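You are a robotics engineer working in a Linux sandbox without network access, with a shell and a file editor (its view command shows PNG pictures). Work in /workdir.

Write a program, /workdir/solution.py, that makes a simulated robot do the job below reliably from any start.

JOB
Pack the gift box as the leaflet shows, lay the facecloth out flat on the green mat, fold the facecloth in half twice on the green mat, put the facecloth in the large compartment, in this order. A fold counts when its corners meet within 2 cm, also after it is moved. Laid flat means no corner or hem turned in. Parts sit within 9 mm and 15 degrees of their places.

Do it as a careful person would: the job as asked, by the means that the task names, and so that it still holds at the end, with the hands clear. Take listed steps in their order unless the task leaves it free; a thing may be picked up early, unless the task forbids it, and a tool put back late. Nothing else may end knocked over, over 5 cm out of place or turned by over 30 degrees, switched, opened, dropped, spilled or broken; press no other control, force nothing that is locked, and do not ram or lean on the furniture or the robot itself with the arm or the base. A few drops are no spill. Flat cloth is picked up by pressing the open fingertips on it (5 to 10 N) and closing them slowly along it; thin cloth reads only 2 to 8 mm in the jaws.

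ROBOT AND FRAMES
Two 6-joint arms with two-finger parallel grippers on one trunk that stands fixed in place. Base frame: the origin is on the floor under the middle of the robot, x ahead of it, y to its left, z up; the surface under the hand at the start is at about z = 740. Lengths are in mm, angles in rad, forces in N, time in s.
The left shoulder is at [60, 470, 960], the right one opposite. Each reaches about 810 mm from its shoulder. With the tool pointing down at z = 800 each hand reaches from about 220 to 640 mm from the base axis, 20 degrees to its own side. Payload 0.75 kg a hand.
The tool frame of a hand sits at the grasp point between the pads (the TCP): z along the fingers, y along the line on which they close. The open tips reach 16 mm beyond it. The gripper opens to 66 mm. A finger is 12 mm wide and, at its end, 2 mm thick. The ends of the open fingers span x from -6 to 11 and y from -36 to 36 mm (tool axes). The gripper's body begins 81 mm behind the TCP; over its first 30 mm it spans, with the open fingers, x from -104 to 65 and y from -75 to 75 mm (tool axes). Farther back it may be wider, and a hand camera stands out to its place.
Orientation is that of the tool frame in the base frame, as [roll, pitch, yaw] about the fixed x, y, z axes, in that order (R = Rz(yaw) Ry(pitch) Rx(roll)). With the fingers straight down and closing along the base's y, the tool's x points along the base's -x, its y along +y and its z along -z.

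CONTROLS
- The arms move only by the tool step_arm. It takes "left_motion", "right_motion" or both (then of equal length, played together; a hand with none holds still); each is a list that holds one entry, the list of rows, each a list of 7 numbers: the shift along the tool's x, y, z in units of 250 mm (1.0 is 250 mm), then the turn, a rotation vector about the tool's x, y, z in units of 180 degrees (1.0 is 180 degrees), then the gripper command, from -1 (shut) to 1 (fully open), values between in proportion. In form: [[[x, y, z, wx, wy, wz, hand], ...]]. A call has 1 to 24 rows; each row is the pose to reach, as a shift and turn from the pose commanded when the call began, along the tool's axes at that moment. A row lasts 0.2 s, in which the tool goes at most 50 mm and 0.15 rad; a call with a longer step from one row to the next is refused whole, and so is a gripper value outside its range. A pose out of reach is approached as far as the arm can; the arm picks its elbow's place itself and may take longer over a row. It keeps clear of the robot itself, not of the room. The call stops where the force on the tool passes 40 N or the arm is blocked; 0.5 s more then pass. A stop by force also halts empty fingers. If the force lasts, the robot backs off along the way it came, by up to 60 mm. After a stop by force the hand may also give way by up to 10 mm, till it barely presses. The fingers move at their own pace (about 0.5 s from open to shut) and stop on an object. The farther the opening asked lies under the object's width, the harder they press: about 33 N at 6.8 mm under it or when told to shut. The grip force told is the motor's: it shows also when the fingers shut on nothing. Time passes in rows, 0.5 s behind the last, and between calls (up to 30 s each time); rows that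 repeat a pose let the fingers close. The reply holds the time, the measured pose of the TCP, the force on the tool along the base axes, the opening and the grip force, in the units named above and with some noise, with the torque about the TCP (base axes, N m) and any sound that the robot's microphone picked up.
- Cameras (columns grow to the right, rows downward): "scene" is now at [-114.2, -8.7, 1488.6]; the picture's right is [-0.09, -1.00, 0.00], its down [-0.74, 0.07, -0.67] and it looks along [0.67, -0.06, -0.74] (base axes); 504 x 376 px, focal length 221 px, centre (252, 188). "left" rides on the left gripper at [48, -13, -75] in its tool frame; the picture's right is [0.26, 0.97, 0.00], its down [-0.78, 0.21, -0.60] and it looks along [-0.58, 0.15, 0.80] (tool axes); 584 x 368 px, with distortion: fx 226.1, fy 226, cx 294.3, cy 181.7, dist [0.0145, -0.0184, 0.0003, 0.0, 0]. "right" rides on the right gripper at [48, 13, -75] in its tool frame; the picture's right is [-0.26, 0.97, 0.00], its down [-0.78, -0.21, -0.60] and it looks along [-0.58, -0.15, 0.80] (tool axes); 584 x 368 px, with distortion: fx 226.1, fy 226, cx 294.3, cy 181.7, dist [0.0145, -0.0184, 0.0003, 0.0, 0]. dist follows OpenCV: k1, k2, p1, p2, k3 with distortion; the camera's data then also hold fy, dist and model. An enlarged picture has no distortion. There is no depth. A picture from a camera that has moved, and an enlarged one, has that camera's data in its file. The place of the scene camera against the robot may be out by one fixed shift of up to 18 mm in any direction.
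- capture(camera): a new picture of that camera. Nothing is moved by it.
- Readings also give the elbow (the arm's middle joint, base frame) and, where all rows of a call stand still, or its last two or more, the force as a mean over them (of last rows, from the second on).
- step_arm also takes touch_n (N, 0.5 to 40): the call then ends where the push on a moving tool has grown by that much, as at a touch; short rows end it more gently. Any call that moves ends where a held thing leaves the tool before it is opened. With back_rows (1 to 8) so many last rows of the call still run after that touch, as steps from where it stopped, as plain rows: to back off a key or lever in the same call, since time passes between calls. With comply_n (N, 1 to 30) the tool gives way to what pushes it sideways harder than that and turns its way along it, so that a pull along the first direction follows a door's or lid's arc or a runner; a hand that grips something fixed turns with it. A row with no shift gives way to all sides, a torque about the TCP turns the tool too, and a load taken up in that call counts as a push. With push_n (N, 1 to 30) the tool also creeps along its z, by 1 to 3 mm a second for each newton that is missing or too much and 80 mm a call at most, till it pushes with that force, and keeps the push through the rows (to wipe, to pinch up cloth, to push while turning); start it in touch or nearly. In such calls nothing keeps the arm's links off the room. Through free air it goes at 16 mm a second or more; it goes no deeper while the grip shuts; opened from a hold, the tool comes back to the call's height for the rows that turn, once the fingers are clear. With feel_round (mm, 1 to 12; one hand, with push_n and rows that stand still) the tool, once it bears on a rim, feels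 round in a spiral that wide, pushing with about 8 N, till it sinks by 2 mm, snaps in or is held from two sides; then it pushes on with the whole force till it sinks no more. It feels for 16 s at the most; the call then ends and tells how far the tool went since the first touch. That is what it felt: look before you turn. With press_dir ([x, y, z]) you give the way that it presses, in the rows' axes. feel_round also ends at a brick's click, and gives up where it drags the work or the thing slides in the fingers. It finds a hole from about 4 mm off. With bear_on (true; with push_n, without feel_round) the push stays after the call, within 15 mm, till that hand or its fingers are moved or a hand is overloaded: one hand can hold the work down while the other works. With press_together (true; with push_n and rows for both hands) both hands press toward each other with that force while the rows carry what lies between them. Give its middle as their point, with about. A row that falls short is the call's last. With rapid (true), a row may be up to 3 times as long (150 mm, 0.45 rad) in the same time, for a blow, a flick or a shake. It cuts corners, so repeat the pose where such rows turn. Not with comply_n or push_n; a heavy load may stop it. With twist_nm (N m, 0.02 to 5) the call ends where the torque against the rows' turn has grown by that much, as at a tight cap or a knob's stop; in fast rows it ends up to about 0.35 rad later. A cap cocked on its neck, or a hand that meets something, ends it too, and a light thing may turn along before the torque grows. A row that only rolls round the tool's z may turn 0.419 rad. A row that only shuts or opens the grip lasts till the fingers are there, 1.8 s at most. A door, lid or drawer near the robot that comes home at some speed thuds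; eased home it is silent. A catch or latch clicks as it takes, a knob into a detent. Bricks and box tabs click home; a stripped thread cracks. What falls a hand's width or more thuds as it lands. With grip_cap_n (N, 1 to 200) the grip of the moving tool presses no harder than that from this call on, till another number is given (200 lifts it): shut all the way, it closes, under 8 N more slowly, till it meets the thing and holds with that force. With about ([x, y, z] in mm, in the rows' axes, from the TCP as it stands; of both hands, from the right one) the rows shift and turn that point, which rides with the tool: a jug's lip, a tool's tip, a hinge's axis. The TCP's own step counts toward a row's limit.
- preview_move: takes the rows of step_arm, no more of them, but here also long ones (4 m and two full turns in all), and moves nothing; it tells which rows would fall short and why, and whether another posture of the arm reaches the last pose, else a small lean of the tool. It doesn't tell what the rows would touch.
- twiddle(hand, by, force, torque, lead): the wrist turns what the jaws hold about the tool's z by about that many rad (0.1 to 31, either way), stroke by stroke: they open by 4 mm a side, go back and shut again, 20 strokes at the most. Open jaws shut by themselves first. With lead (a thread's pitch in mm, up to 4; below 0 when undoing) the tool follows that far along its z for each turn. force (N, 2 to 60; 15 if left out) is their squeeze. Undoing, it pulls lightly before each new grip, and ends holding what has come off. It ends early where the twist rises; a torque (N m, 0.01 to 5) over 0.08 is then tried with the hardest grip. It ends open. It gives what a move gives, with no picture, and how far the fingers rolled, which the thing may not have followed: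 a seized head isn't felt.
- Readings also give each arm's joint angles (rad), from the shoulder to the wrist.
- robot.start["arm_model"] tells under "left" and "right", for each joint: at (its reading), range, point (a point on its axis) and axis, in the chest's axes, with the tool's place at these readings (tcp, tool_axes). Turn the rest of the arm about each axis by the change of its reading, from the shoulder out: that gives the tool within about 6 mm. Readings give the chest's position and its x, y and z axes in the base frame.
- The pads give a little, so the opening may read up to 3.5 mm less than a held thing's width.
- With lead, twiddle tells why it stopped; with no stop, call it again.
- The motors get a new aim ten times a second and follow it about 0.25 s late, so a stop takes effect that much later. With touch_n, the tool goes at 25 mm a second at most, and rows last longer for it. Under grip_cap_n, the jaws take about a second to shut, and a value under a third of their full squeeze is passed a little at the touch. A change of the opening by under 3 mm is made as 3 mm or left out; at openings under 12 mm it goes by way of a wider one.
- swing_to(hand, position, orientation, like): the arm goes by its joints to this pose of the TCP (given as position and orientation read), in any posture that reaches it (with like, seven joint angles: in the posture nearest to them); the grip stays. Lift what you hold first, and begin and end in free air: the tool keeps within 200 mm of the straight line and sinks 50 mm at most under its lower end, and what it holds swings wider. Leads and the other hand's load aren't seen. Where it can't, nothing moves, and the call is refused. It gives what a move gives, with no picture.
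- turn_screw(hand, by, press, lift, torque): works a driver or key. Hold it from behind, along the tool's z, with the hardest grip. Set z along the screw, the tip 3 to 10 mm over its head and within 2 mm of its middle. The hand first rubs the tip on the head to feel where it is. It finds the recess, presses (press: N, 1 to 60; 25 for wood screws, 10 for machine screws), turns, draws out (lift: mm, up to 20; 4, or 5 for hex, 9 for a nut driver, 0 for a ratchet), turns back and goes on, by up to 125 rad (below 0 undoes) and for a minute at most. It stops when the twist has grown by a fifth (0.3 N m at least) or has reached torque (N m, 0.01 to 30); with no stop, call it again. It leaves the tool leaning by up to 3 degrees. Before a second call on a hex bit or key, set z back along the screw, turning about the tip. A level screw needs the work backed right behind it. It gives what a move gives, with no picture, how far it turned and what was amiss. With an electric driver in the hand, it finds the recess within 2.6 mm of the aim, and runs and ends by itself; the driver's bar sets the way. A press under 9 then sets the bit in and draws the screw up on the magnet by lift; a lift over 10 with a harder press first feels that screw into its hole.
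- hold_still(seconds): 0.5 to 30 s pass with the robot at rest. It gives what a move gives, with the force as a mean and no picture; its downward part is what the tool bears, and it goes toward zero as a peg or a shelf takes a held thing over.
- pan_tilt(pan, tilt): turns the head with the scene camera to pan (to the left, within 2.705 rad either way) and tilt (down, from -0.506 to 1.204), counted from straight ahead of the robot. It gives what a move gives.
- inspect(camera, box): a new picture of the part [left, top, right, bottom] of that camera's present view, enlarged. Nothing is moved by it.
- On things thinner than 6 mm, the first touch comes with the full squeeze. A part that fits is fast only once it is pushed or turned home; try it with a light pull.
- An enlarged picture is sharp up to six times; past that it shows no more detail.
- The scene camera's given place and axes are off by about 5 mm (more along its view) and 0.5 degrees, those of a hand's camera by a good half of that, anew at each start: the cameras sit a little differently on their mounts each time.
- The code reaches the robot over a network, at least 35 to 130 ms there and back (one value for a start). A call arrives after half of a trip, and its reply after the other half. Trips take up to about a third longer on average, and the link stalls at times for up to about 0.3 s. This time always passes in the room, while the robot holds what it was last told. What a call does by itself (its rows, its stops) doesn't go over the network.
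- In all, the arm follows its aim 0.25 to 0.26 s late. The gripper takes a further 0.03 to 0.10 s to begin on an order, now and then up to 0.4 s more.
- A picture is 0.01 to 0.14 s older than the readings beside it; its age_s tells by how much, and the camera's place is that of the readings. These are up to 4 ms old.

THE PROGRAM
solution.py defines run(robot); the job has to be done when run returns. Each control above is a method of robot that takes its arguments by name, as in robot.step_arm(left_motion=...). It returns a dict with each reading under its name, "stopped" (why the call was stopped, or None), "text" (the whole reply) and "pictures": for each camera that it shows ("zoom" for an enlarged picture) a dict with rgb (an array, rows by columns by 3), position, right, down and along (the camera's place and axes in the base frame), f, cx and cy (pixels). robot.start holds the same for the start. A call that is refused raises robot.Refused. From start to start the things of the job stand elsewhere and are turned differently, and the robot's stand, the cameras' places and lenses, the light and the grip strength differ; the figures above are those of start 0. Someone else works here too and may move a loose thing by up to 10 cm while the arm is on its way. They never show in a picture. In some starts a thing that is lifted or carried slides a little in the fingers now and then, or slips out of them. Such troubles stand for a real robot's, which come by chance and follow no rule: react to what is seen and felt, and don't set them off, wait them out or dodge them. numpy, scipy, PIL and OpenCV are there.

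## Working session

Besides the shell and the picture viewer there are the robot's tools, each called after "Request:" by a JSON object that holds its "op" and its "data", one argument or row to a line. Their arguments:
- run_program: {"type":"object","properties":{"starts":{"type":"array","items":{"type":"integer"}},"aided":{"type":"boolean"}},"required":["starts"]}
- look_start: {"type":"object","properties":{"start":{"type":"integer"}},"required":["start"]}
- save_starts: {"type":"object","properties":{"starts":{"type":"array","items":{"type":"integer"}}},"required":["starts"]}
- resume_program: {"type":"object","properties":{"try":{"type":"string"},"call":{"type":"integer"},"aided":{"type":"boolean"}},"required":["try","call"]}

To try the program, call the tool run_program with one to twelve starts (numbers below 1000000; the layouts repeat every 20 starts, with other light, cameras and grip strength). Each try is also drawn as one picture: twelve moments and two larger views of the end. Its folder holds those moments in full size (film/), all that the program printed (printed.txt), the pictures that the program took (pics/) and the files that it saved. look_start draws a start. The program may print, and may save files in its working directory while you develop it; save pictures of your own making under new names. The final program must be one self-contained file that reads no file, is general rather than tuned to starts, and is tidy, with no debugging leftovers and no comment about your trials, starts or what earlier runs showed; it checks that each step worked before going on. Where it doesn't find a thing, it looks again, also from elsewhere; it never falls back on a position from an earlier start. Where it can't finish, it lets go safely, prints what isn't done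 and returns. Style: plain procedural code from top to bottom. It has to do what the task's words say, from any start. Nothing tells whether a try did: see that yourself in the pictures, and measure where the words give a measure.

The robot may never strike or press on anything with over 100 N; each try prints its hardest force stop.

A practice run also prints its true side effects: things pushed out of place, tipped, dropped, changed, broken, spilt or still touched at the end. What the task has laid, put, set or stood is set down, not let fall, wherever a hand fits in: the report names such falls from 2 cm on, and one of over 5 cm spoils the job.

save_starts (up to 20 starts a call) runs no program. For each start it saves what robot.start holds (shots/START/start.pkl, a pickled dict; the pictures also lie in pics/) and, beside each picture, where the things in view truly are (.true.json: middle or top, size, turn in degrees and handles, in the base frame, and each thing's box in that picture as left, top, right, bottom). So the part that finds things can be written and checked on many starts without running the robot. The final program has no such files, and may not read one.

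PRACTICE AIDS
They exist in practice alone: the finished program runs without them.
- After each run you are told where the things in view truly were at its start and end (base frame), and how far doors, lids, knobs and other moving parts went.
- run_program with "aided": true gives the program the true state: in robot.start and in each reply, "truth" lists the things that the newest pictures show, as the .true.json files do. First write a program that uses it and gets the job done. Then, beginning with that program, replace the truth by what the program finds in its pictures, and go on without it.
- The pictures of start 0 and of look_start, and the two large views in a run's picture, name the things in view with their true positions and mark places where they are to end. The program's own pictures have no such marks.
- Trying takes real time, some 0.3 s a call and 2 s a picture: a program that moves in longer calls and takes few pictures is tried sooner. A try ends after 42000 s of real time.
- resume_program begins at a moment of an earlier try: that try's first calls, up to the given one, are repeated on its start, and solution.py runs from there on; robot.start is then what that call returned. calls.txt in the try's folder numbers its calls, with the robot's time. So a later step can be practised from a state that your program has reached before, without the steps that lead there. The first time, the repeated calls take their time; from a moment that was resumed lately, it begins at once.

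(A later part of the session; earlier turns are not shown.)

```bash
cd /workdir/dev; cat m6_cloth.py
```

```text
# ---------------------------------------------------------------- handling the cloth

CLOTH_GRIP = 18.0                           # N


def tips_now(hand):
    return carry(tool_now(hand), (0, 0, TIP))


def tips_pose(point, yaw, lean):
    """The hand pose with the fingertips at this point; `lean` is a level vector in degrees."""
    pose = np.r_[point, yaw, lean[:2]]
    return shifted(pose, -TIP * pose_frame(pose)[:3, 2])


def outward(hand, point):
    return unit((point[:3] - S['shoulder'][hand]) * (1, 1, 0))


def has_room(hand, pose):
    """Whether the fingers and the gripper's body, which is a cross seen from them, keep off the box, the goods and the other hand."""
    skin, other = S['skin'][hand], HANDS[hand == 'left']
    points = carry(pose_frame(pose), np.r_[skin[(abs(skin[:, 0]) < 50) | (abs(skin[:, 1]) < 40)], finger_skin(44)])
    return clearance(points) > 8 and distance.cdist(points, carry(tool_now(other), S['skin'][other])).min() > 35


def hold_pose(hand, point, yaw, lean=(0, 0, 0)):
    """A pose with the fingertips at this point, or near it, that leans outward as far as the arm's reach calls for."""
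    for extra in sorted(range(-30, 85, 2), key=abs):
        pose = tips_pose(point, yaw, lean + extra * outward(hand, point))
        if reachable(hand, pose):
            return pose
    out = outward(hand, point)
    return within_reach(hand, tips_pose(point, bearing(out) + np.clip(wrap(yaw - bearing(out)), -120, 120), 40 * out))


def pinch_pose(hand, point, across):
    """A pose with both fingertips down at the point, closing at right angles to the bearing `across` if it can; or None."""
    out, options = bearing(outward(hand, point)), []
    for half_turn, swerve, lean in itertools.product((0, 180), (0, -10, 10, -20, 20, -30, 30, -45, 45, -60, 60), range(-30, 46, 3)):
        yaw = out + wrap(across + half_turn + swerve - out)
        options.append((2 * abs(swerve) + abs(lean) + abs(yaw - out) / 6, yaw, lean))
    for _, yaw, lean in sorted(options):
        pose = tips_pose(point + 6 * abs(np.sin(np.radians(lean))) * UP, yaw, lean * heading(yaw))
        if all(reachable(hand, shifted(pose, z * UP)) and has_room(hand, shifted(pose, z * UP)) for z in (-6, 60)):
            return pose
    return None


def holds_cloth(hand):
    return opening(hand) > 1.2 and S['reply'][hand + '_finger_force'] > 2.5


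def squeeze(*hands):
    """Jaws that have stopped on soft folds may press only lightly; under a cap on the grip they follow the cloth as it gives."""
    set_jaws({hand: 0 for hand in hands}, grip_cap_n=CLOTH_GRIP)


def slipped():
    return 'left the tool' in (S['reply']['stopped'] or '')


def gather(hand):
    """Shut the fingers slowly along the cloth on which they press."""
    for _ in range(6):
        S['width'][hand] = opening(hand)
        if set_jaws({hand: 0}, 1 + int(opening(hand) / 8)) or not slipped():
            break
    return not S['reply']['stopped']


def pinch(poses, height, width=34.0, lift=30.0):
    """Press open fingertips on cloth that lies so high over the poses, shut them slowly and lift a little."""
    def raised(by):
        return {hand: within_reach(hand, shifted(pose, by * UP)) for hand, pose in poses.items()}

    if any(pose is None for pose in poses.values()):
        return False
    if not move_hands([raised(height + 100), raised(height + 35)], widths={hand: width for hand in poses}, step=40, turn=7.5):
        return False
    settle(*poses, within=2, tries=1)
    for depth in (3, 6, 9):
        if not move_hands([raised(height + 5), raised(-depth)], step=12, grip_cap_n=200) or not all(map(gather, poses)):
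            return False
        squeeze(*poses)
        log('pinch', depth, [(opening(h), S['reply'][h + '_finger_force'], S['reply'][h + '_ft_force'][2], round(float(tips_now(h)[2] - MAT_TOP), 1)) for h in poses])  #D
        for _ in range(2):
            move_hands([raised(lift)], widths={hand: 0 for hand in poses}, step=12)
        poses = {hand: pose for hand, pose in poses.items() if not holds_cloth(hand)}
        if not poses:
            return True
        width = min(width + 8, 66)
        set_jaws({hand: width for hand in poses})
    return False


def grip_pose(hand, point, body):
    """The pose for a pinch whose ridge runs toward the bearing `body`; remembers that way in the hand."""
    pose = pinch_pose(hand, point, body)
    S['body'][hand] = 0.0 if pose is None else wrap(body - pose[3])
    return pose


def yaw_for(hand, body_bearing, point):
    """The yaw at which the held cloth leaves the fingers toward this bearing, within the wrist's range."""
    out = bearing(outward(hand, point))
    return out + np.clip(wrap(body_bearing - S['body'][hand] - out), -140, 140)


def side_pose(point, back):
    """The right hand level, camera below, pointing to the left at this point from so far back."""
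    return pose_at(point - (0, back, 0), 75, 90, 90)


def block(middle, half_x, half_y, below, above):
    return np.array([middle + (x, y, z) for x in (-half_x, half_x) for y in (-half_y, half_y) for z in (-below, above)])


def lowest_point(near):
    """The lowest tip of the hanging cloth and the way up from it, from three pictures of the right hand."""
    sights = []
    for aside in (-45, 45, 0):
        go('right', side_pose(near + (aside, 0, 10), 175), 66, rest=2)
        view = look('right')
        rows, columns = np.nonzero(cloth_mask(view, block(near, 130, 110, 45, 220)))
        if len(rows) < 200:
            return None, None
        lines = sight_lines(view, np.c_[columns, rows])
        sights.append((view['frame'][:3, 3], unit(lines[np.argsort(lines[:, 2] / lines[:, 1])[:6]].mean(axis=0))))
    across = np.concatenate([np.eye(3) - np.outer(line, line) for _, line in sights])
    aims = np.concatenate([eye - line * (line @ eye) for eye, line in sights])
    tip = np.linalg.lstsq(across, aims, rcond=None)[0]
    eye = sights[-1][0]
    spokes = eye + lines * (tip[1] - eye[1]) / lines[:, 1:2] - tip
    ring = spokes[abs(np.linalg.norm(spokes, axis=1) - 24) < 5]
    log('tip', tip, 'residual', norm(across @ tip - aims), 'true', corners()[corners()[:, 2].argmin()], 'ring', len(ring))
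    if norm(across @ tip - aims) > 5 or len(ring) < 20:
        return tip, None
    return tip, unit(ring.mean(axis=0))


def take_lowest_corner():
    """The left hand lifts the cloth clear, and the right one takes the corner that hangs lowest."""
    near = vec(S['box'][0] - 95, S['mat'][1] - 90, TABLE + 150)
    rise, top = tips_now('left') * (1, 1, 0) + (MAT_TOP + 200) * UP, near + (0, 25, 370)
    go('left', [hold_pose('left', rise, S['aim']['left'][3]), hold_pose('left', top, yaw_for('left', -90, top))], step=35)
    go('right', [pose_at(near + vec(0, -230, 110), 60, 30, 90), pose_at(near + vec(0, -195, 40), 75, 80, 90)], 66, step=40, turn=7.5)
    reaches = itertools.cycle((6, 20, 34))
    for _ in range(8):
        tip, inward = lowest_point(near) if holds_cloth('left') else (None, None)
        if tip is None:
            return False
        if np.any(abs(tip - near - (0, 0, 15)) > (38, 55, 30)):
            top += np.clip(near - tip, -60, 60)
            go('left', hold_pose('left', top, S['aim']['left'][3]), step=15, rest=8)
        elif inward is not None:
            grip = tip + 20 * inward
            go('right', side_pose(grip, 90))
            settle('right', within=2, tries=1)
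            go('right', side_pose(grip, -next(reaches)), step=15, rest=1, grip_cap_n=200)
            set_jaws({'right': 0}, 3)
            squeeze('right')
            log('grab', opening('right'), S['reply']['right_finger_force'])  #D
            if holds_cloth('right'):
                S['body']['right'] = 0.0
                return holds_cloth('left')
            go('right', side_pose(grip, 100), 66)
    return False


def pair_poses(left_tips, right_tips, line, splay=0.0):
    """Both hands' poses for holding the cloth, which runs from the right one toward the bearing `line`.

    `splay` turns the hands toward the cloth where it trails on the right of that line.
    """
    holds = zip(HANDS, (left_tips, right_tips), (line + 180 + splay, line - splay))
    return {hand: hold_pose(hand, point, yaw_for(hand, body, point)) for hand, point, body in holds}


def move_hands(path, **options):
    """Take the hands through a list of poses for each of them."""
    return move({hand: [poses[hand] for poses in path] for hand in path[0]}, **options)


def move_pair(path, **options):
    """True if both hands went through these poses and still hold the cloth."""
    return move_hands(path, **options) and all(map(holds_cloth, path[0]))


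def tent_poses(x, z, span, splay=0, left_rise=0):
    right = on_mat(-130, -130, MAT_TOP + z) + x * heading(-10)
    return pair_poses(right + np.sqrt(span ** 2 - left_rise ** 2) * heading(80) + left_rise * UP, right, 80, splay)


def lay_tent():
    """Stretch the cloth between two opposite corners and drag it down, so that a third corner trails away from the robot."""
    span = hands_apart()
    start = tent_poses(100, 300, 0.93 * span)
    move_pair([{hand: (S['aim'][hand] + start[hand]) / 2 for hand in HANDS}, start], step=25, turn=5)
    span = stretch(lambda span: tent_poses(100, 300, span), span)
    if not move_pair([tent_poses(165, 225, span)], step=20, rest=3):
        return False
    snap('tent', [tips_now('left'), tips_now('right'), on_mat(100, 50)], 60)  #D
    return move_pair([tent_poses(150, 175, span), tent_poses(50, 85, span, 10), tent_poses(0, 60, span, 20, -50)], step=18)


def hands_apart():
    return norm(tips_now('left') - tips_now('right'))


def stretch(poses_at, span):
    """Part the hands from this span until the cloth holds them back; returns the span that keeps it taut."""
    while span < 400 and move_pair([poses_at(span)], step=10, rest=1) and span - hands_apart() < 7:
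        span += 18
    log('stretch', span, hands_apart())
    return hands_apart() + 5


def sheet_poses(x, z, span):
    """Both hands across the mat, `span` apart; x and z are one value for both, or the left hand's and the right one's."""
    x, z = np.broadcast_to(x, 2), np.broadcast_to(z, 2)
    half = np.sqrt(span ** 2 - np.ptp(x) ** 2 - np.ptp(z) ** 2) / 2
    return pair_poses(on_mat(x[0], half - 4, MAT_TOP + z[0]), on_mat(x[1], -half - 4, MAT_TOP + z[1]), 90 + S['mat'][2])


def far_corners():
    """How far ahead on the mat the far hem ends on the left and on the right."""
    H['ftag'] = 'held'  #D
    outline = seen_from('mat', np.insert(flat_view()['outline'], 2, MAT_TOP, axis=1))
    H['ftag'] = 'flat'  #D
    left, right = (outline[abs(outline[:, 1] - y) < 20, 0].max(initial=0) for y in (85, -85))
    return (left + right) / 2 + vec(0.7, -0.7) * (left - right)


def lay_square():
    """Stretch the cloth between two neighbouring corners and drag it down toward the robot, till its far hem lands in place."""
    span, hanging = min(hands_apart(), 230), vec(270, 258)
    start = sheet_poses(0, 305, span)
    move_pair([{hand: (S['aim'][hand] + start[hand]) / 2 for hand in HANDS}, start], step=25, turn=5)
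    span = stretch(lambda span: sheet_poses(0, 305, span), span + 15)
    for attempt in range(4):
        if not move_pair([sheet_poses(x, hanging + 32, span) for x in (60, 140)], step=20, rest=4):
            return
        snap('sheet', [tips_now('left'), tips_now('right'), on_mat(130, 0)], 60)  #D
        path = [(137, hanging + 16), (123, hanging - 2), (77, hanging - 32), (100 - hanging / 2, hanging / 2), (143 - hanging, 38), (127 - hanging, 13)]
        if not move_pair([sheet_poses(x, z, span) for x, z in path], step=18):
            return
        short = 127 - far_corners()
        log('LAY', attempt, hanging, 'short', short)  #D
        if abs(short).max() < 14 or attempt == 3 or short.max() > 110:
            return
        move_pair([sheet_poses(x, z, span) for x, z in ((-90, 90), (-20, 220))], step=25)
        hanging = np.clip(hanging - 0.85 * short, 190, 280)


def tips_aim(hand):
    return carry(pose_frame(S['aim'][hand]), (0, 0, TIP))


def let_go(*hands):
    """Open the hands, draw them back along their fingers, and raise them."""
    set_jaws({hand: 30 for hand in hands}, 2)
    back = {hand: shifted(S['aim'][hand], -28 * pose_frame(S['aim'][hand])[:3, 2]) for hand in hands}
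    move({hand: [back[hand], within_reach(hand, shifted(back[hand], 90 * UP))] for hand in hands}, step=20)


def put_down():
    """Lower whatever the hands still hold onto the mat, let go of it, and take them away."""
    shut = [hand for hand in HANDS if S['width'][hand] < 5]
    holding = [hand for hand in shut if holds_cloth(hand)]
    height = max([tips_aim(hand)[2] - MAT_TOP for hand in holding], default=0)
    if len(holding) == 2 and height > 70:
        move_pair([sheet_poses(x, z, min(hands_apart(), 240)) for x, z in ((80, 250), (-110, 15))], step=20)
    elif len(holding) == 1 and height > 45:
        hand = holding[0]
        park(HANDS[hand == 'left'])
        stops = [(20, -30, min(height, 340)), (-110, -100 * MIRROR[hand], 12)][int(height < 120):]
        go(hand, [hold_pose(hand, on_mat(x, y, MAT_TOP + z), S['aim'][hand][3]) for x, y, z in stops], step=20)
    if shut:
        let_go(*shut)
    park(*HANDS)


def corner_pose(cloth, corner):
    """The left hand's pose for pinching a corner: along a hem where it lies flat, else along the line to the cloth's middle."""
    if corner['doubt'] < 4 and corner['angle'] > 72:
        hem = max(corner['sides'], key=lambda side: abs(side @ outward('left', corner['tip'])))
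        return grip_pose('left', corner['tip'] + 28 * corner['inward'], bearing(hem))
    inward = unit(cloth['middle'] - corner['tip'])
    return grip_pose('left', corner['tip'] + (26 if corner['doubt'] < 4 else 18) * inward, bearing(inward))


def pinch_corner(skip):
    """The left hand pinches the corner of the lying cloth that promises best, or a later one."""
    def rank(corner):
        spot = corner['tip'] + 26 * corner['inward']
        awkward = seen_from('mat', spot)[:2].min() < 15 - MAT_HALF or spot[0] < 250
        return awkward, corner['doubt'] if cloth['area'] > 0.5 * SIDE ** 2 else -norm(corner['tip'] - cloth['middle'])

    cloth = survey_cloth()
    corners = [corner for corner in sorted(cloth['corners'], key=rank)[:4] if corner_pose(cloth, corner) is not None]
    return any(pinch({'left': corner_pose(cloth, corner)}, corner['height']) for corner in (corners * 12)[skip:skip + 1])


def pinch_apex():
    """The left hand lets go of its corner and takes the one that trails, a neighbour of the right hand's."""
    let_go('left')
    held, corners = tips_now('right'), survey_cloth()['corners']
    for corner in [corner for corner in corners if 150 < norm(corner['tip'] - held) < 300][:1]:
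        hem = max(corner['sides'], key=lambda side: side @ (held - corner['tip']))
        return pinch({'left': grip_pose('left', corner['tip'] + 28 * corner['inward'], bearing(hem))}, corner['height'])
    return False


def fetch_cloth():
    """The right hand brings the cloth back onto the mat if it lies in the box or over its wall."""
    for _ in range(4):
        view = look_at(compartment(70), 20)
        inside = ndimage.distance_transform_edt(cloth_mask(view, compartment(70)))
        spots = carry(place_frame(S['box']), level_grid((-130, -50), (-60, 71), BOX_FLOOR, 10).reshape(-1, 3))
        depths = sample(inside, project(view, spots + 12 * UP)) * norm(spots[0] - view['frame'][:3, 3]) / view['focal'][0]
        if depths.max() < 8:
            return
        if pinch({'right': grip_pose('right', spots[depths.argmax()], S['box'][2] + 90)}, 30, 44):
            go('right', [hold_pose('right', in_box(-90, y, TABLE + z), S['aim']['right'][3]) for y, z in ((20, 200), (40, 370))], step=25)
        put_down()


def flatten_cloth():
    """Open the cloth out and lay it down, again and again until it lies flat on the mat; returns its top view."""
    misses = 0
    for _ in range(14):
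        fetch_cloth()
        cloth = flat_view()
        if lies_flat(cloth) and lies_in_place(cloth):
            return cloth
        misses = 0 if pinch_corner(misses) else misses + 1
        if not misses and take_lowest_corner() and lay_tent() and pinch_apex():
            lay_square()
        put_down()
    raise RuntimeError('the facecloth does not lie flat')


def first_fold(cloth):
    """Pinch the middles of the side hems, lift the cloth doubled, and drag it down away from the robot."""
    near_right, near_left, far_left, far_right = square_corners(cloth)
    right, left = (nearest_rim(cloth, far + (SIDE / 2 - 1) * unit(near - far)) for near, far in ((near_right, far_right), (near_left, far_left)))
    along = unit(left - right)
    poses = {'right': grip_pose('right', right + 20 * along, bearing(along)), 'left': grip_pose('left', left - 20 * along, bearing(-along))}
    log('fold poses', poses, bearing(along))  #D
    if not pinch(poses, 5, 44):
        return False
    span, x = hands_apart(), seen_from('mat', (left + right) / 2)[0]
    move_pair([sheet_poses(x, 160, span), sheet_poses(-150, 160, span)], step=20)
    span = stretch(lambda span: sheet_poses(-185, 150, span), span + 10)
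    if not move_pair([sheet_poses(-185, 145, span)], rest=2):
        return False
    settle(*HANDS, within=8, tries=0)
    snap('hang', [tips_now('left'), tips_now('right'), on_mat(-150, 0)], 60)  #D
    path = [(14, 124), (55, 90), (95, 55), (135, 25), (160, 12), (175, 8)]
    return move_pair([sheet_poses(dragged - 185, z, span) for dragged, z in path], step=15)


def scoop_pose(hand, lower_tip, inward, width, yaw):
    """The pose that leans toward `inward` as far as the gripper's body allows, with the lower fingertip at this point."""
    tilt = min(55, 45 + width / 4)
    across = np.cos(np.radians(tilt)) * inward + np.sin(np.radians(tilt)) * UP
    return hold_pose(hand, lower_tip + (width / 2 + 2) * across, yaw, tilt * inward)


def scoop(hand, edge, inward, depth, width):
    """Slide the lower finger over the mat under an edge and shut the upper one on it; returns where it gripped."""
    def pose(x, z, opened=width):
        return scoop_pose(hand, edge + x * inward + z * UP, inward, opened, wrap(bearing(inward) + 90, 180))

    def lag():
        return tips_aim(hand) - tips_now(hand)

    go(hand, [within_reach(hand, shifted(pose(-17, 0), z * UP)) for z in (130, 20)], width, step=40, turn=7.5)
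    settle(hand, within=1.5, tries=2)
    go(hand, [pose(-17, 6), pose(-17, -2)], step=8)
    level = -2 - lag()[2]
    log('scoop probe', level, lag(), S['reply'][hand + '_ft_force'])  #D
    go(hand, pose(-7, level), step=4)
    log('scoop trial', lag(), S['reply'][hand + '_ft_force'])  #D
    level += min(0, lag()[2]) - 0.5
    go(hand, [pose(-3, level), pose(6, level), pose(20, level + 1.5), pose(depth, level + 2)], step=4)
    log('scoop in', lag(), S['reply'][hand + '_ft_force'])  #D
    go(hand, pose(depth, level + 1), grip_cap_n=200)
    H['tag'] = 'edge'; look(hand); H['tag'] = None  #D
    for _ in range(4):
        widths = [*np.arange(opening(hand) - 6, 9, -6), 0]
        play({hand: [pose(depth, level + 1, max(opened, 10)) for opened in widths]}, {hand: widths})
        if not slipped():
            break
    squeeze(hand)
    return tips_now(hand)


def short_end(cloth, side):
    """The near corner at the left (1) or right (-1) end of the folded cloth, and the way along that end."""
    near, far = (corner_toward(cloth, side * direction) for direction in (135, 45))
    return near, unit(nearest_rim(cloth, near + 85 * unit(far - near)) - near)


def lean_back(hand, point, way, yaw, most):
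    """A pose at the point with the wrist ahead of the fingers toward `way`, by `most` degrees or as many as it can."""
    poses = (tips_pose(point, yaw, -lean * way) for lean in np.arange(most, -30, -3))
    return next((pose for pose in poses if reachable(hand, pose)), None) if most else None


def slip_off(hand, way, width, aside):
    """Open, lower finger nearly still, then draw the fingers off the held edge: so far toward `way`, and up."""
    tool = pose_frame(S['aim'][hand])
    upper = tool[:3, 1] * -np.sign(tool[:3, 1] @ way)
    opened = within_reach(hand, shifted(S['aim'][hand], 0.3 * (width - opening(hand)) * (upper @ UP * UP + 0.4 * upper)))
    go(hand, opened, width, step=3, rest=1)
    first = shifted(opened, aside * way + 8 * UP)
    go(hand, [within_reach(hand, shifted(first, z * UP + extra * way)) for z, extra in ((0, 0), (35, 8), (110, 8))], step=10)


def take_end(hand, cloth, depth, width):
    """Scoop up the folded cloth's end on this hand's side, and look that no layer stays behind.

    Returns how far the grip lies from the near corner, along that end and inward; or None.
    """
    side = -MIRROR[hand]
    for attempt in range(3):
        corner, along = short_end(cloth, side)
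        inward = side * np.cross(along, UP)
        gripped = scoop(hand, corner + (52 - 7 * attempt) * along, inward, depth, width) - corner
        low = S['aim'][hand]
        go(hand, [within_reach(hand, shifted(low, x * inward + z * UP)) for x, z in ((2, 20), (22, 70))], step=12)
        H['ftag'] = 'lifted'  #D
        stayed = top_values(flat_view(), 'mask', [corner + s * along + t * inward for s in (5, 10, 15) for t in (12, 18, 24)]).mean()
        H['ftag'] = 'flat'; log('TAKE', hand, opening(hand), 'stayed', stayed, gripped @ along, gripped @ inward, stack())  #D
        if holds_cloth(hand) and stayed < 0.4:
            return gripped @ along, gripped @ inward
        go(hand, [shifted(low, 20 * UP), shifted(low, 8 * UP)], step=12)
        slip_off(hand, -inward, width, depth + 10)
        park(hand)
        cloth = flat_view()
    return None


def second_fold(cloth):
    """Take both layers at the strip's left end, draw the strip away from the box, and turn that half over like a page."""
    grip = take_end('left', cloth, H.get('depth', 34), 40)
    if grip is None:
        return False
    corner, along = short_end(cloth, -1)
    away, start = heading(S['mat'][2] + 90), tips_aim('left') * (1, 1, 0) + MAT_TOP * UP
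    go('left', hold_pose('left', start + 50 * UP, S['aim']['left'][3], -10 * away), step=12)
    for _ in range(3):
        pull = BOX_WIDE + 178 - seen_from('box', corner)[1]
        if pull < 6:
            break
        start += (pull + 15) * away
        go('left', hold_pose('left', start + 50 * UP, S['aim']['left'][3], -10 * away), step=12)
        H['ftag'] = 'pulled'  #D
        corner, along = short_end(flat_view(), -1)
        H['ftag'] = 'flat'; log('PULLED', stack())  #D
    end = corner + (grip[0] + 1) * along + (grip[1] - H.get('further', 10)) * np.cross(UP, along)
    way, yaw = unit(end - start), bearing(along)
    path = [hold_pose('left', start + share * (end - start) + z * UP, yaw, lean * way) for share, z, lean in ((0.22, 72, 10), (0.5, 88, 5))]
    path += [lean_back('left', start + share * (end - start) + z * UP, way, yaw, lean) for share, z, lean in ((0.8, 62, 25), (0.97, 30, 42), (1, 18, 42))]
    go('left', path[:4], step=12)
    settle('left', within=2, tries=1)
    go('left', path[4], step=12)
    snap('turn', [start, end], 90); log('TURNED', stack(), S['aim']['left'], tips_now('left') - tips_aim('left'))  #D
    held = holds_cloth('left')
    slip_off('left', way, 36, 30)
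    return held


def stroke(spot, shift, press):
    """The shut right hand presses on the cloth at this spot and draws it along."""
    out = bearing(outward('right', spot))
    poses = (hold_pose('right', spot + shift, out + turn) for turn in (0, -30, 30, -60, 60, -90, 90))
    pose = next((shifted(pose, -shift) for pose in poses if has_room('right', pose)), None)
    if pose is None:
        return
    go('right', [within_reach('right', shifted(pose, z * UP)) for z in (110, 25)], 0, step=40, turn=7.5)
    settle('right', within=2, tries=1)
    go('right', pose, step=8)
    rest = S['aim']['right']
    go('right', rest, rest=3, push_n=press)
    start, way = tips_now('right'), unit(shift)
    log('pressed', start - spot, S['reply']['right_ft_force'])  #D
    for _ in range(4):
        left_over = norm(shift) - (tips_now('right') - start) @ way
        if left_over < 2.5:
            break
        go('right', shifted(S['aim']['right'], (left_over + 4) * way), step=4, push_n=press)
        log('stroke', tips_now('right') - start, S['reply']['right_ft_force'])  #D
    go('right', [within_reach('right', shifted(S['aim']['right'], z * UP)) for z in (30, 110)], step=12)
    S['width']['right'] = 66.0
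    park('right')


def stow_cloth(cloth):
    """Take all four layers at their hems, lift the packet over the wall and drag it down in the large compartment."""
    def pose(y, z, lean):
        return hold_pose('right', in_box(grip[0] - 139.5, y, BOX_FLOOR + z), S['box'][2], lean * heading(S['box'][2] + 90))

    grip = take_end('right', cloth, 36, 50)
    if grip is None:
        return False
    here, deeper = seen_from('box', tips_aim('right'))[1], grip[1] - 39
    go('right', [pose(here + 5, 100, 35), pose(here + 10, 185, 25), pose(80, 185, 5), pose(80, 140 - deeper, 0)], step=15, rest=3)
    snap('carry', [tips_now('right'), in_box(-67, 60)], 90)  #D
    go('right', [pose(*step) for step in ((72, 113 - deeper, 3), (38, 78 - deeper, 12), (2, 45, 20), (deeper - 20, 20, 22), (deeper - 27, 14, 22))], step=12)
    snap('carry', [tips_now('right'), in_box(-67, 60)], 90); log('LAID', stack('box'))  #D
    held = holds_cloth('right')
    slip_off('right', heading(S['box'][2] - 90), 60, 8)
    return held
```

```bash
cd /workdir/dev; cat m5_clothsee.py; cat x_common.py x18.py x19.py x21.py x22.py
```

```text
# ---------------------------------------------------------------- seeing the cloth

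SIDE = 288.0                                # of the facecloth's outline
PITCH = 1.5                                 # of a top view


def disc(radius):
    size = 2 * int(round(radius)) + 1
    return cv2.getStructuringElement(cv2.MORPH_ELLIPSE, (size, size))


def morph(mask, operation, radius):
    return cv2.morphologyEx(mask.astype(np.uint8), operation, disc(radius)) > 0


def largest_part(mask):
    labels, count = ndimage.label(mask)
    return labels == np.argmax(np.bincount(labels.ravel(), minlength=2)[1:]) + 1


def tint(view, sigma=0.8):
    """log(green / red) and log(blue / green), counted from what this camera makes of the mat."""
    return np.diff(log_colour(view, sigma), axis=2) - S['mat_tint'][view['name']]


def cloth_mask(view, region):
    """The facecloth's pixels, yellow with white stripes, within the outline of the points `region`."""
    scale = view['focal'][0] / norm(np.mean(region, axis=0) - view['frame'][:3, 3])
    green, blue = np.moveaxis(tint(view), 2, 0)
    on, level = hull_mask(view, mat_corners(-3)), blur(view['rgb'][..., 1], 0.8)
    allowed = hull_mask(view, region) & clear_of_fingers(view) & (green < -0.27) & (green > -0.95)
    allowed &= on | (level > 0.3 * np.percentile(level[allowed], 90)) if allowed.any() else False
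    yellow = morph(allowed & (blue < -0.36), cv2.MORPH_OPEN, 1.5 * scale)
    yellow &= largest_part(morph(yellow, cv2.MORPH_CLOSE, 11 * scale))
    if not yellow.any():
        return yellow
    bright = view['rgb'][..., 1] > 0.8 * np.median(view['rgb'][..., 1][yellow])
    white = morph(allowed & bright & (blue > -0.01), cv2.MORPH_OPEN, 2 * scale) & morph(yellow, cv2.MORPH_DILATE, 14 * scale)
    between = allowed & morph(yellow | white, cv2.MORPH_CLOSE, 11 * scale)
    rims = allowed & (green < -0.32) & on & (bright | morph(yellow, cv2.MORPH_DILATE, 16 * scale))
    rims = morph(rims, cv2.MORPH_OPEN, 1.2 * scale)
    return ndimage.binary_fill_holes(largest_part(morph(yellow | white | between | rims, cv2.MORPH_CLOSE, 2 * scale)))


def grain(view):
    """The fine texture of a picture, at an even contrast."""
    level = np.log(view['rgb'][..., :2].mean(axis=2) + 8)
    detail = blur(level, 0.6) - blur(level, 2.2)
    return detail / np.sqrt(blur(detail ** 2, 2.5) + 2e-5) * clear_of_fingers(view)


def relief(views, mask, origin, normal, depths):
    """The places of the first view's masked pixels, by matching the views on planes `depths` along `normal`."""
    low, high = np.maximum([columns.min() - 8, rows.min() - 8], 0), np.array([columns.max(), rows.max()]) + 9
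    crop = np.s_[low[1]:high[1], low[0]:high[0]]
    grains = [grain(view) for view in views]
    own, inside, eye = grains[0][crop], mask[crop].astype(np.float32), views[0]['frame'][:3, 3]
    frame_corners = vec((0, 0), (1, 0), (1, 1), (0, 1)) * (high - low)
    lines, scores = sight_lines(views[0], frame_corners + low), []
    for depth in depths:
        on_plane = eye + lines * (((origin - eye) @ normal + depth) / (lines @ normal))[:, None]
        agree = energy = 0
        for view, other in zip(views[1:], grains[1:]):
            warp = cv2.getPerspectiveTransform(np.float32(frame_corners), np.float32(project(view, on_plane)))
            other = cv2.warpPerspective(other, warp, own.shape[::-1], flags=cv2.INTER_LINEAR | cv2.WARP_INVERSE_MAP)
            agree, energy = agree + own * other, energy + (own ** 2 * (other != 0) + other ** 2) / 2
        scores.append(sum(share * blur(agree * inside, sigma) / (blur(energy * inside, sigma) + 0.05) for sigma, share in ((2.5, 0.6), (7, 0.4))))
    depth, score = np.zeros((2, *own.shape), np.float32)
    depth[mask[crop]], score[mask[crop]] = peaks(np.array(scores)[:, mask[crop]].T, depths)
    sure = score > 0.4
    sure &= abs(depth - ndimage.median_filter(nearest_values(depth, sure), 15)) < 6
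    patches = ndimage.label(sure & (ndimage.morphological_gradient(nearest_values(depth, sure), 3) < 8))[0]
    sure = (patches > 0) & (np.bincount(patches.ravel())[patches] > 120)
    depth = cv2.medianBlur(nearest_values(depth, sure), 5)[mask[crop]]
    lines = sight_lines(views[0], np.c_[columns, rows])
    return eye + lines * (((origin - eye) @ normal + depth) / (lines @ normal))[:, None]


def nearest_values(image, known):
    """The image with every unknown pixel taken from the nearest known one."""
    return image[tuple(ndimage.distance_transform_edt(~known, return_distances=False, return_indices=True))]


def top_view(points, floor):
    """The cloth from straight above: heights over `floor` on a grid, and its outline (anticlockwise, every mm)."""
    origin = points[:, :2].min(axis=0) - 30
    cells = np.round((points[:, :2] - origin) / PITCH).astype(int)
    height = np.full(cells.max(axis=0) + 21, -99, np.float32)
    np.maximum.at(height, tuple(cells.T), points[:, 2] - floor)
    seen = height > -99
    mask = ndimage.binary_fill_holes(largest_part(morph(morph(seen, cv2.MORPH_CLOSE, 2), cv2.MORPH_OPEN, 1)))
    rim = max(cv2.findContours(mask.astype(np.uint8), cv2.RETR_EXTERNAL, cv2.CHAIN_APPROX_NONE)[0], key=len)[:, 0, ::-1]
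    rim = ndimage.gaussian_filter1d(origin + PITCH * rim, 1.2, axis=0, mode='wrap')
    length = np.r_[0, np.cumsum(np.linalg.norm(np.diff(rim, axis=0), axis=1))]
    outline = np.stack([np.interp(np.arange(length[-1]), length, rim[:, k]) for k in (0, 1)], axis=1)
    return dict(origin=origin, mask=mask, height=nearest_values(height, seen) * mask, outline=outline, floor=floor,
                area=mask.sum() * PITCH ** 2, middle=np.r_[origin + PITCH * np.argwhere(mask).mean(axis=0), floor])


def top_values(cloth, key, points):
    return sample(cloth[key], ((np.asarray(points)[..., :2] - cloth['origin']) / PITCH)[..., ::-1])


def fit_line(points):
    """Middle, direction (from the first point toward the last) and scatter of a run of points."""
    middle = points.mean(axis=0)
    _, spread, axes = np.linalg.svd(points - middle, full_matrices=False)
    return middle, axes[0] * np.sign(axes[0] @ (points[-1] - points[0])), spread[-1] / np.sqrt(len(points))


def crossing(a, u, b, v):
    return a + u * np.linalg.lstsq(np.c_[u, -v], b - a, rcond=None)[0][0]


def outline_corners(cloth):
    """The outline's convex corners, each with a `doubt` that is low for a true corner lying single and flat."""
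    outline, found = cloth['outline'], []
    back, ahead = (unit(np.roll(outline, k, axis=0) - outline) for k in (24, -24))
    bend = np.degrees(np.arctan2(ahead[:, 0] * back[:, 1] - ahead[:, 1] * back[:, 0], np.sum(ahead * back, axis=1))) % 360
    for k in np.nonzero((bend == ndimage.minimum_filter1d(bend, 31, mode='wrap')) & (bend < 148))[0]:
        (a, u, rough_a), (b, v, rough_b) = (fit_line(outline[(k + sense * np.arange(6, 42)) % len(outline)]) for sense in (1, -1))
        tip, inward = crossing(a, u, b, v), np.r_[unit(u + v), 0]
        blunt, angle = norm(tip - outline[k]), np.degrees(np.arccos(np.clip(u @ v, -1, 1)))
        tip = np.r_[tip if blunt < 6 else outline[k], cloth['floor']]
        heights = top_values(cloth, 'height', [tip[:2] + s * u + t * v for s in range(6, 40, 4) for t in range(6, 46 - s, 4)])
        doubt = abs(angle - 90) / 12 + max(0, blunt - 3) / 3 + (rough_a + rough_b) / 1.5 + max(0, np.percentile(heights, 80) - 7) / 4
        found.append(dict(tip=tip, inward=inward, sides=(np.r_[u, 0], np.r_[v, 0]), angle=angle, height=float(np.median(heights)), doubt=doubt))
    return sorted(found, key=lambda corner: corner['doubt'])


def table_region():
    """The space in which the cloth may lie: the mat, the table to its left, and a little more."""
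    return np.array([on_mat(x, y, z) for x in (-215, 260) for y in (-215, 330) for z in (TABLE, TABLE + 70)])


def compartment(height):
    """The corners of the large compartment, on its floor and so high over it."""
    return np.array([in_box(x, y, BOX_FLOOR + z) for x in (WALL - BOX_LONG, DIVIDER_X[0]) for y in (-BOX_WIDE, BOX_WIDE) for z in (0, height)])


def rough_outline(region):
    """Points round the cloth as the head camera sees it, taken to lie on the mat."""
    view = look_at(region, 0)
    mask = cloth_mask(view, region)
    if mask.sum() < 300:
        raise RuntimeError('the facecloth was not found')
    rim = cv2.findContours(mask.astype(np.uint8), cv2.RETR_EXTERNAL, cv2.CHAIN_APPROX_NONE)[0][0][::6, 0]
    return on_level(view, rim, MAT_TOP + 6)


def survey_poses(hand, points):
    """Three hand poses, as near and as steep as may be, from which all these points are seen."""
    target = (points.min(axis=0) + points.max(axis=0)) / 2
    out = unit((target - S['shoulder'][hand]) * (1, 1, 0))
    side, options = np.cross(UP, out), []
    for reach, slant, turn, dip in itertools.product((280, 340, 400, 460, 520, 580), (5, 15, 25, 33), (0, -30, 30, -60, 60), (13, 17, 21, 25)):
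        eye = target + reach * (np.cos(np.radians(slant)) * UP - np.sin(np.radians(slant)) * out)
        eyes = [eye + reach * (a * side - b * out) for a, b in ((0.14, 0.05), (0, 0), (-0.1, 0.11))]
        pose = camera_pose(hand, eye, target, bearing(out) + turn, dip)
        if reachable(hand, pose):
            cost = reach + 5 * slant + abs(turn) / 2 + 100 * max(0, 10 - free_margin(hand, pose, points))
            options.append((cost, eyes, bearing(out) + turn, dip))
    for _, eyes, yaw, dip in sorted(options, key=lambda option: option[0]):
        poses = [camera_pose(hand, eye, target, yaw, dip) for eye in eyes]
        if all(reachable(hand, pose) for pose in poses):
            return poses
    raise RuntimeError('the facecloth lies out of reach')


def survey_cloth(hand='left'):
    """Look at the lying cloth from three places and return its top view."""
    rough, views = rough_outline(table_region()), []
    for pose in survey_poses(hand, rough):
        go(hand, pose, 66, step=40, turn=7.5, rest=2)
        views.append(look_at(rough, 60, hand))
        told = views[-1]['frame']
        close, found = align_view(views[-1], ['mat'], 4)
        if close < max(40, 0.7 * found):
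            views[-1]['frame'] = told
    views = views[1:] + views[:1]
    mask = cloth_mask(views[0], np.r_[table_region()])
    cloth = top_view(relief(views, mask, on_mat(0, 0), UP, np.arange(-9, 100, 1.5)), MAT_TOP)
    cloth['corners'] = outline_corners(cloth)
    return cloth


def flat_view(height=3.0):
    """The top view of a cloth that lies low on the mat, from the head camera alone."""
    region = np.r_[mat_corners(60), mat_corners(60, MAT_TOP + 30)]
    view = look_at(region, 0)
    follow('mat', view)
    rows, columns = np.nonzero(cloth_mask(view, mat_corners(120)))
    if len(rows) < 300:
        rows, columns = np.nonzero(cloth_mask(view := look_at(table_region(), 0), table_region()))
    if len(rows) < 300:
        raise RuntimeError('the facecloth was not found')
    cloth = top_view(on_level(view, np.c_[columns, rows], MAT_TOP + height), MAT_TOP)
    cloth['corners'] = outline_corners(cloth)
    return cloth


def corner_toward(cloth, direction):
    """The point of the outline that lies farthest toward this bearing on the mat."""
    way = heading(S['mat'][2] + direction)[:2]
    return np.r_[cloth['outline'][np.argmax(cloth['outline'] @ way)] + way, cloth['floor']]


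def nearest_rim(cloth, point):
    return np.r_[cloth['outline'][np.argmin(np.linalg.norm(cloth['outline'] - point[:2], axis=1))], cloth['floor']]


def square_corners(cloth):
    """Near right, near left, far left and far right corner."""
    return np.array([corner_toward(cloth, direction) for direction in (-135, 135, 45, -45)])


def hem_lengths(cloth):
    """Of the near, left, far and right hem."""
    corners = square_corners(cloth)
    return np.linalg.norm(np.roll(corners, -1, axis=0) - corners, axis=1)


def bulge(cloth):
    """How far the outline strays from the straight lines between the four corners."""
    corners = np.float32(square_corners(cloth)[:, :2])
    return max(abs(cv2.pointPolygonTest(corners, (float(x), float(y)), True)) for x, y in cloth['outline'][::4])


def lies_flat(cloth):
    """Whether the whole square of the cloth is seen, with no corner or hem turned in."""
    return cloth['area'] > 0.985 * SIDE ** 2 and abs(hem_lengths(cloth) - SIDE + 2.5).max() < 13.5 and bulge(cloth) < 16


def lies_in_place(cloth):
    """Whether the spread cloth lies wholly on the mat, and near enough for the right hand."""
    return abs(seen_from('mat', square_corners(cloth))[:, :2]).max() < MAT_HALF + 10 and seen_from('mat', cloth['middle'])[0] < 0

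def snapmat(tag):
    H['tag'] = tag; v = look_at(mat_corners(), 70); cloth_log(tag); H['tag'] = None; return v
def calib_or_resume(resumed):
    if not resumed:
        log('calib', calibrate()); set_gauge(); ckpt('cal')
    S['skin'] = {hand: np.concatenate(body_parts(hand)) for hand in HANDS}
    if not S.get('goods'): S['goods'] = {name: cell_frame(name) for name in GOODS}
_survey = survey_cloth
def survey_cloth(hand='left'):
    H['tag'] = 'sv'; c = _survey(hand); H['tag'] = None
    H.setdefault('tops', []).append(dict(call=H['calls'], cloth=c, truth=corners() if H['truth'] else None))
    log('survey area %.2f' % (c['area'] / SIDE ** 2), [(np.round(k['tip'][:2]).astype(int).tolist(), round(float(k['doubt']), 1), round(k['height'])) for k in c['corners'][:5]])
    return c
def grip_log(tag):
    c = corners()
    log(tag, {h: (opening(h), S['reply'][h + '_finger_force'], np.round(np.linalg.norm(c - tips_now(h), axis=1)).astype(int).tolist()) for h in HANDS if S['width'][h] < 5})
_flat_view = flat_view
def flat_view(height=3.0):
    tag = H.get('ftag', 'flat'); H['tag'] = tag; c = _flat_view(height); H['tag'] = None; cloth_log(tag)
    H.setdefault('tops', []).append(dict(call=H['calls'], cloth=c, truth=corners() if H['truth'] else None, open=lies_open()))
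    log(tag, 'area %.3f' % (c['area'] / SIDE ** 2), 'hems', hem_lengths(c), 'bulge %.0f' % bulge(c), 'mid', seen_from('mat', c['middle'])[:2], 'flat', lies_flat(c), 'open', lies_open())
    return c
def lies_open(): return H['truth']['facecloth']['lies_open'] if H['truth'] else ''
def flat_log(tag):
    H['ftag'] = tag; c = flat_view(); H['ftag'] = 'flat'; return c
def snap(tag, points, margin):
    if H['truth']: H['tag'] = tag; look_at(points, margin); cloth_log(tag); H['tag'] = None
def traced(name):
    f = globals()[name]
    def g(*a, **k):
        r = f(*a, **k)
        if H['truth']: grip_log('%s -> %s' % (name, r if isinstance(r, (bool, np.bool_)) else ''))
        else: log(name, r if isinstance(r, (bool, np.bool_)) else '')
        return r
    globals()[name] = g
for _n in ('pinch', 'take_lowest_corner', 'lay_tent', 'lay_square'): traced(_n)
def true_frame(t): return frame(rot_z(np.radians(t['yaw'])) @ rot_y(np.radians(t['tilt'])), t['centre'])
def true_good(name): return true_frame(truth_all()[name])
def tagged(tag, f, *a):
    H['tag'] = tag; v = f(*a); H['tag'] = None; return v
def gap_text(name, want):
    if not H['truth']: return ''
    t = true_good(name); d = seen_from('box', t[:3, 3]) - seen_from('box', want[:3, 3])
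    yaw = 0 if is_can(name) else wrap(bearing(t[:3, 1]) - bearing(want[:3, 1]), 180)
    return 'd %s y%.0f t%.0f' % (d, yaw, np.degrees(np.arccos(np.clip(t[:3, 2] @ want[:3, 2], -1, 1))))
_play = play
def play(paths, widths, **options):
    if len(S.get('goods', ())) == 7 and H.get('watch'):
        for hand, poses in paths.items():
            gap, k = min((clearance(carry(pose_frame(p), S['skin'][hand])), k) for k, p in enumerate(poses))
            if gap < 5: log('CLOSE', hand, round(gap), poses[k], traceback.extract_stack()[-4].name)
    return _play(paths, widths, **options)
_pinch_corner = pinch_corner
def pinch_corner(skip):
    if time.time() - H['t0'] > H.get('limit', 1e9): raise RuntimeError('time limit')
    return _pinch_corner(skip)
def stack(frame='mat'):
    c = seen_from(frame, corners()) - (0, 0, MAT_TOP); return c[np.lexsort((c[:, 2], c[:, 1] > c[:, 1].mean() + 60))].round().astype(int).tolist()
def spread():
    c = corners(); return '3d %.0f xy %.0f' % tuple(max(norm((a - b)[:k]) for a in c for b in c) for k in (3, 2))
def steps():
    c = np.array(stack('box')); return spread() + ' ' + str((c[1:] - c[0] * (1, 1, 0)).tolist()) + ' at ' + str(c[0].tolist())
def peek(tag, points=None):
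    H['tag'] = tag; look_at(mat_corners() if points is None else points, 30); H['tag'] = None
def hem_view(cloth):
    H['tag'] = 'hem'; q = square_corners(cloth); look_at([q[0], q[1], q[0] + (40, 0, 0), q[1] + (40, 0, 0)], 15); H['tag'] = None
def fold1_text():
    r0, r1, l0, l1 = np.array(stack(), float)
    return 'a %.0f b %.0f sR %.0f sL %.0f' % (r0[0] - r1[0], l0[0] - l1[0], r0[1] - r1[1], l0[1] - l1[1])
def close_views(tag, point, yaw):
    peek(tag + 'H', [point + (-20, -20, 0), point + (40, 40, 0)])
    for turn, slant in ((90, 0), (90, 28), (45, 35)):
        out = heading(yaw + turn)
        for reach, spin in itertools.product((210, 250, 300), (0, -30, 30, -60, 60)):
            pose = camera_pose('right', point + reach * (np.cos(np.radians(slant)) * UP - np.sin(np.radians(slant)) * out), point, yaw + 60 + spin)
            if reachable('right', pose) and has_room('right', pose):
                go('right', [within_reach('right', shifted(pose, 50 * UP)), pose], 66, rest=2, step=40); H['tag'] = tag; look_at([point], 70, 'right'); H['tag'] = None
                break
    park('right')
def pre_shift(cloth, where, shift, press):
    corner, along = short_end(cloth, -1); inward = np.cross(UP, along)
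    stroke(corner + where[0] * along + where[1] * inward + 8 * UP, shift[0] * along + shift[1] * inward, press)
    cloth = flat_log('shifted'); log('SHIFTED', where, shift, press, fold1_text(), stack()); hem_view(cloth); return cloth
def back_end(cloth, resumed, k=''):
    if 'fold' not in resumed:
        ok = first_fold(cloth); peek('laid'); log('HELD1', fold1_text()); put_down(); cloth = flat_log('fold1'); log('STACK1', ok, fold1_text(), stack()); hem_view(cloth); ckpt('fold1%s' % k)
        if not ok or not 0.5 < cloth['area'] / SIDE ** 2 < 0.58: return 'f1'
    if 'fold2' not in resumed:
        for p in H['shifts']: cloth = pre_shift(cloth, *p)
        ok = second_fold(cloth); put_down(); cloth = flat_log('fold2'); log('STACK2', ok, steps()); before = spread()
        if not ok or cloth['area'] / SIDE ** 2 > 0.33: return 'f2'
        if H.get('stop'): return
        close_views('packet', short_end(cloth, -1)[0] + (12, 12, 12), S['mat'][2]); ckpt('fold2%s' % k)
    ok = stow_cloth(cloth); put_down(); H['tag'] = 'stowed'; look_at_box(); H['tag'] = None; log('STACK3', ok, steps())
    close_views('boxed', corners().mean(axis=0) + (10, 10, 0), S['box'][2]); ckpt('boxed%s' % k)
    return before + '>' + spread()
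def experiment(resumed):
    calib_or_resume(resumed); H['watch'] = True; H['stop'] = True
    H['shifts'] = [((105, 25), (12, 0), 4), ((70, 25), (8, -6), 4)]
    back_end(flat_log('before'), resumed)
def experiment(resumed):
    calib_or_resume(resumed); H['watch'] = True; H['limit'] = 3300; out = []; odd = int(S['mat'][0]) % 2
    try:
        for k in range(9):
            H['twist'] = (0, 30)[(k + odd) % 2]; H['heights'] = (17, 13, 10)
            cloth = flatten_cloth(); log('ACCEPT', lies_open(), stack()); ckpt('fine%d' % k); out.append(back_end(cloth, '', k))
    finally: print(out)
def press_slide(hand, spot, shift, height, pin=None):
    pose = pinch_pose(hand, spot + height * UP, bearing(shift) + 90)
    go(hand, [within_reach(hand, shifted(pose, z * UP)) for z in (60, 15)], 0, step=40, turn=7.5)
    settle(hand, within=1.5, tries=1)
    go(hand, pose, step=4, rest=1); z0 = tips_now(hand)[2] - MAT_TOP; f0 = S['reply'][hand + '_ft_force'][2]; p0 = tips_now(hand)
    go(hand, shifted(pose, shift), step=4, rest=1); z1 = tips_now(hand)[2] - MAT_TOP; moved = tips_now(hand) - p0
    peek('held'); held = fold1_text()
    go(hand, [within_reach(hand, shifted(pose, shift + z * UP)) for z in (25, 60)], step=12)
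    peek('after'); log('SLID', hand, height, shift[:2], 'z %.1f %.1f' % (z0, z1), f0, 'moved', moved[:2], '|', held, '|', fold1_text(), stack())
def experiment(resumed):
    calib_or_resume(resumed); cloth = flat_log('before'); log('SLID', fold1_text(), stack())
    def spot(k, x, y):
        c = corners(); c = c[np.lexsort((c[:, 2], c[:, 1] > c[:, 1].mean() + 60))]
        return c[k] * (1, 1, 0) + (x, y, MAT_TOP)
    for h in (1, -2):
        press_slide('right', spot(1, 35, 35), vec(0, -12, 0), h)
    press_slide('right', spot(1, 35, 35), vec(0, 14, 0), -1)
    press_slide('right', spot(1, 35, 35), vec(10, -12, 0), -1)
    press_slide('right', spot(1, 35, 140), vec(0, -14, 0), -1)
    park('right')
    press_slide('left', spot(3, 35, -45), vec(0, 14, 0), -1)
    press_slide('left', spot(3, 45, -140), vec(0, -14, 0), -1)
```

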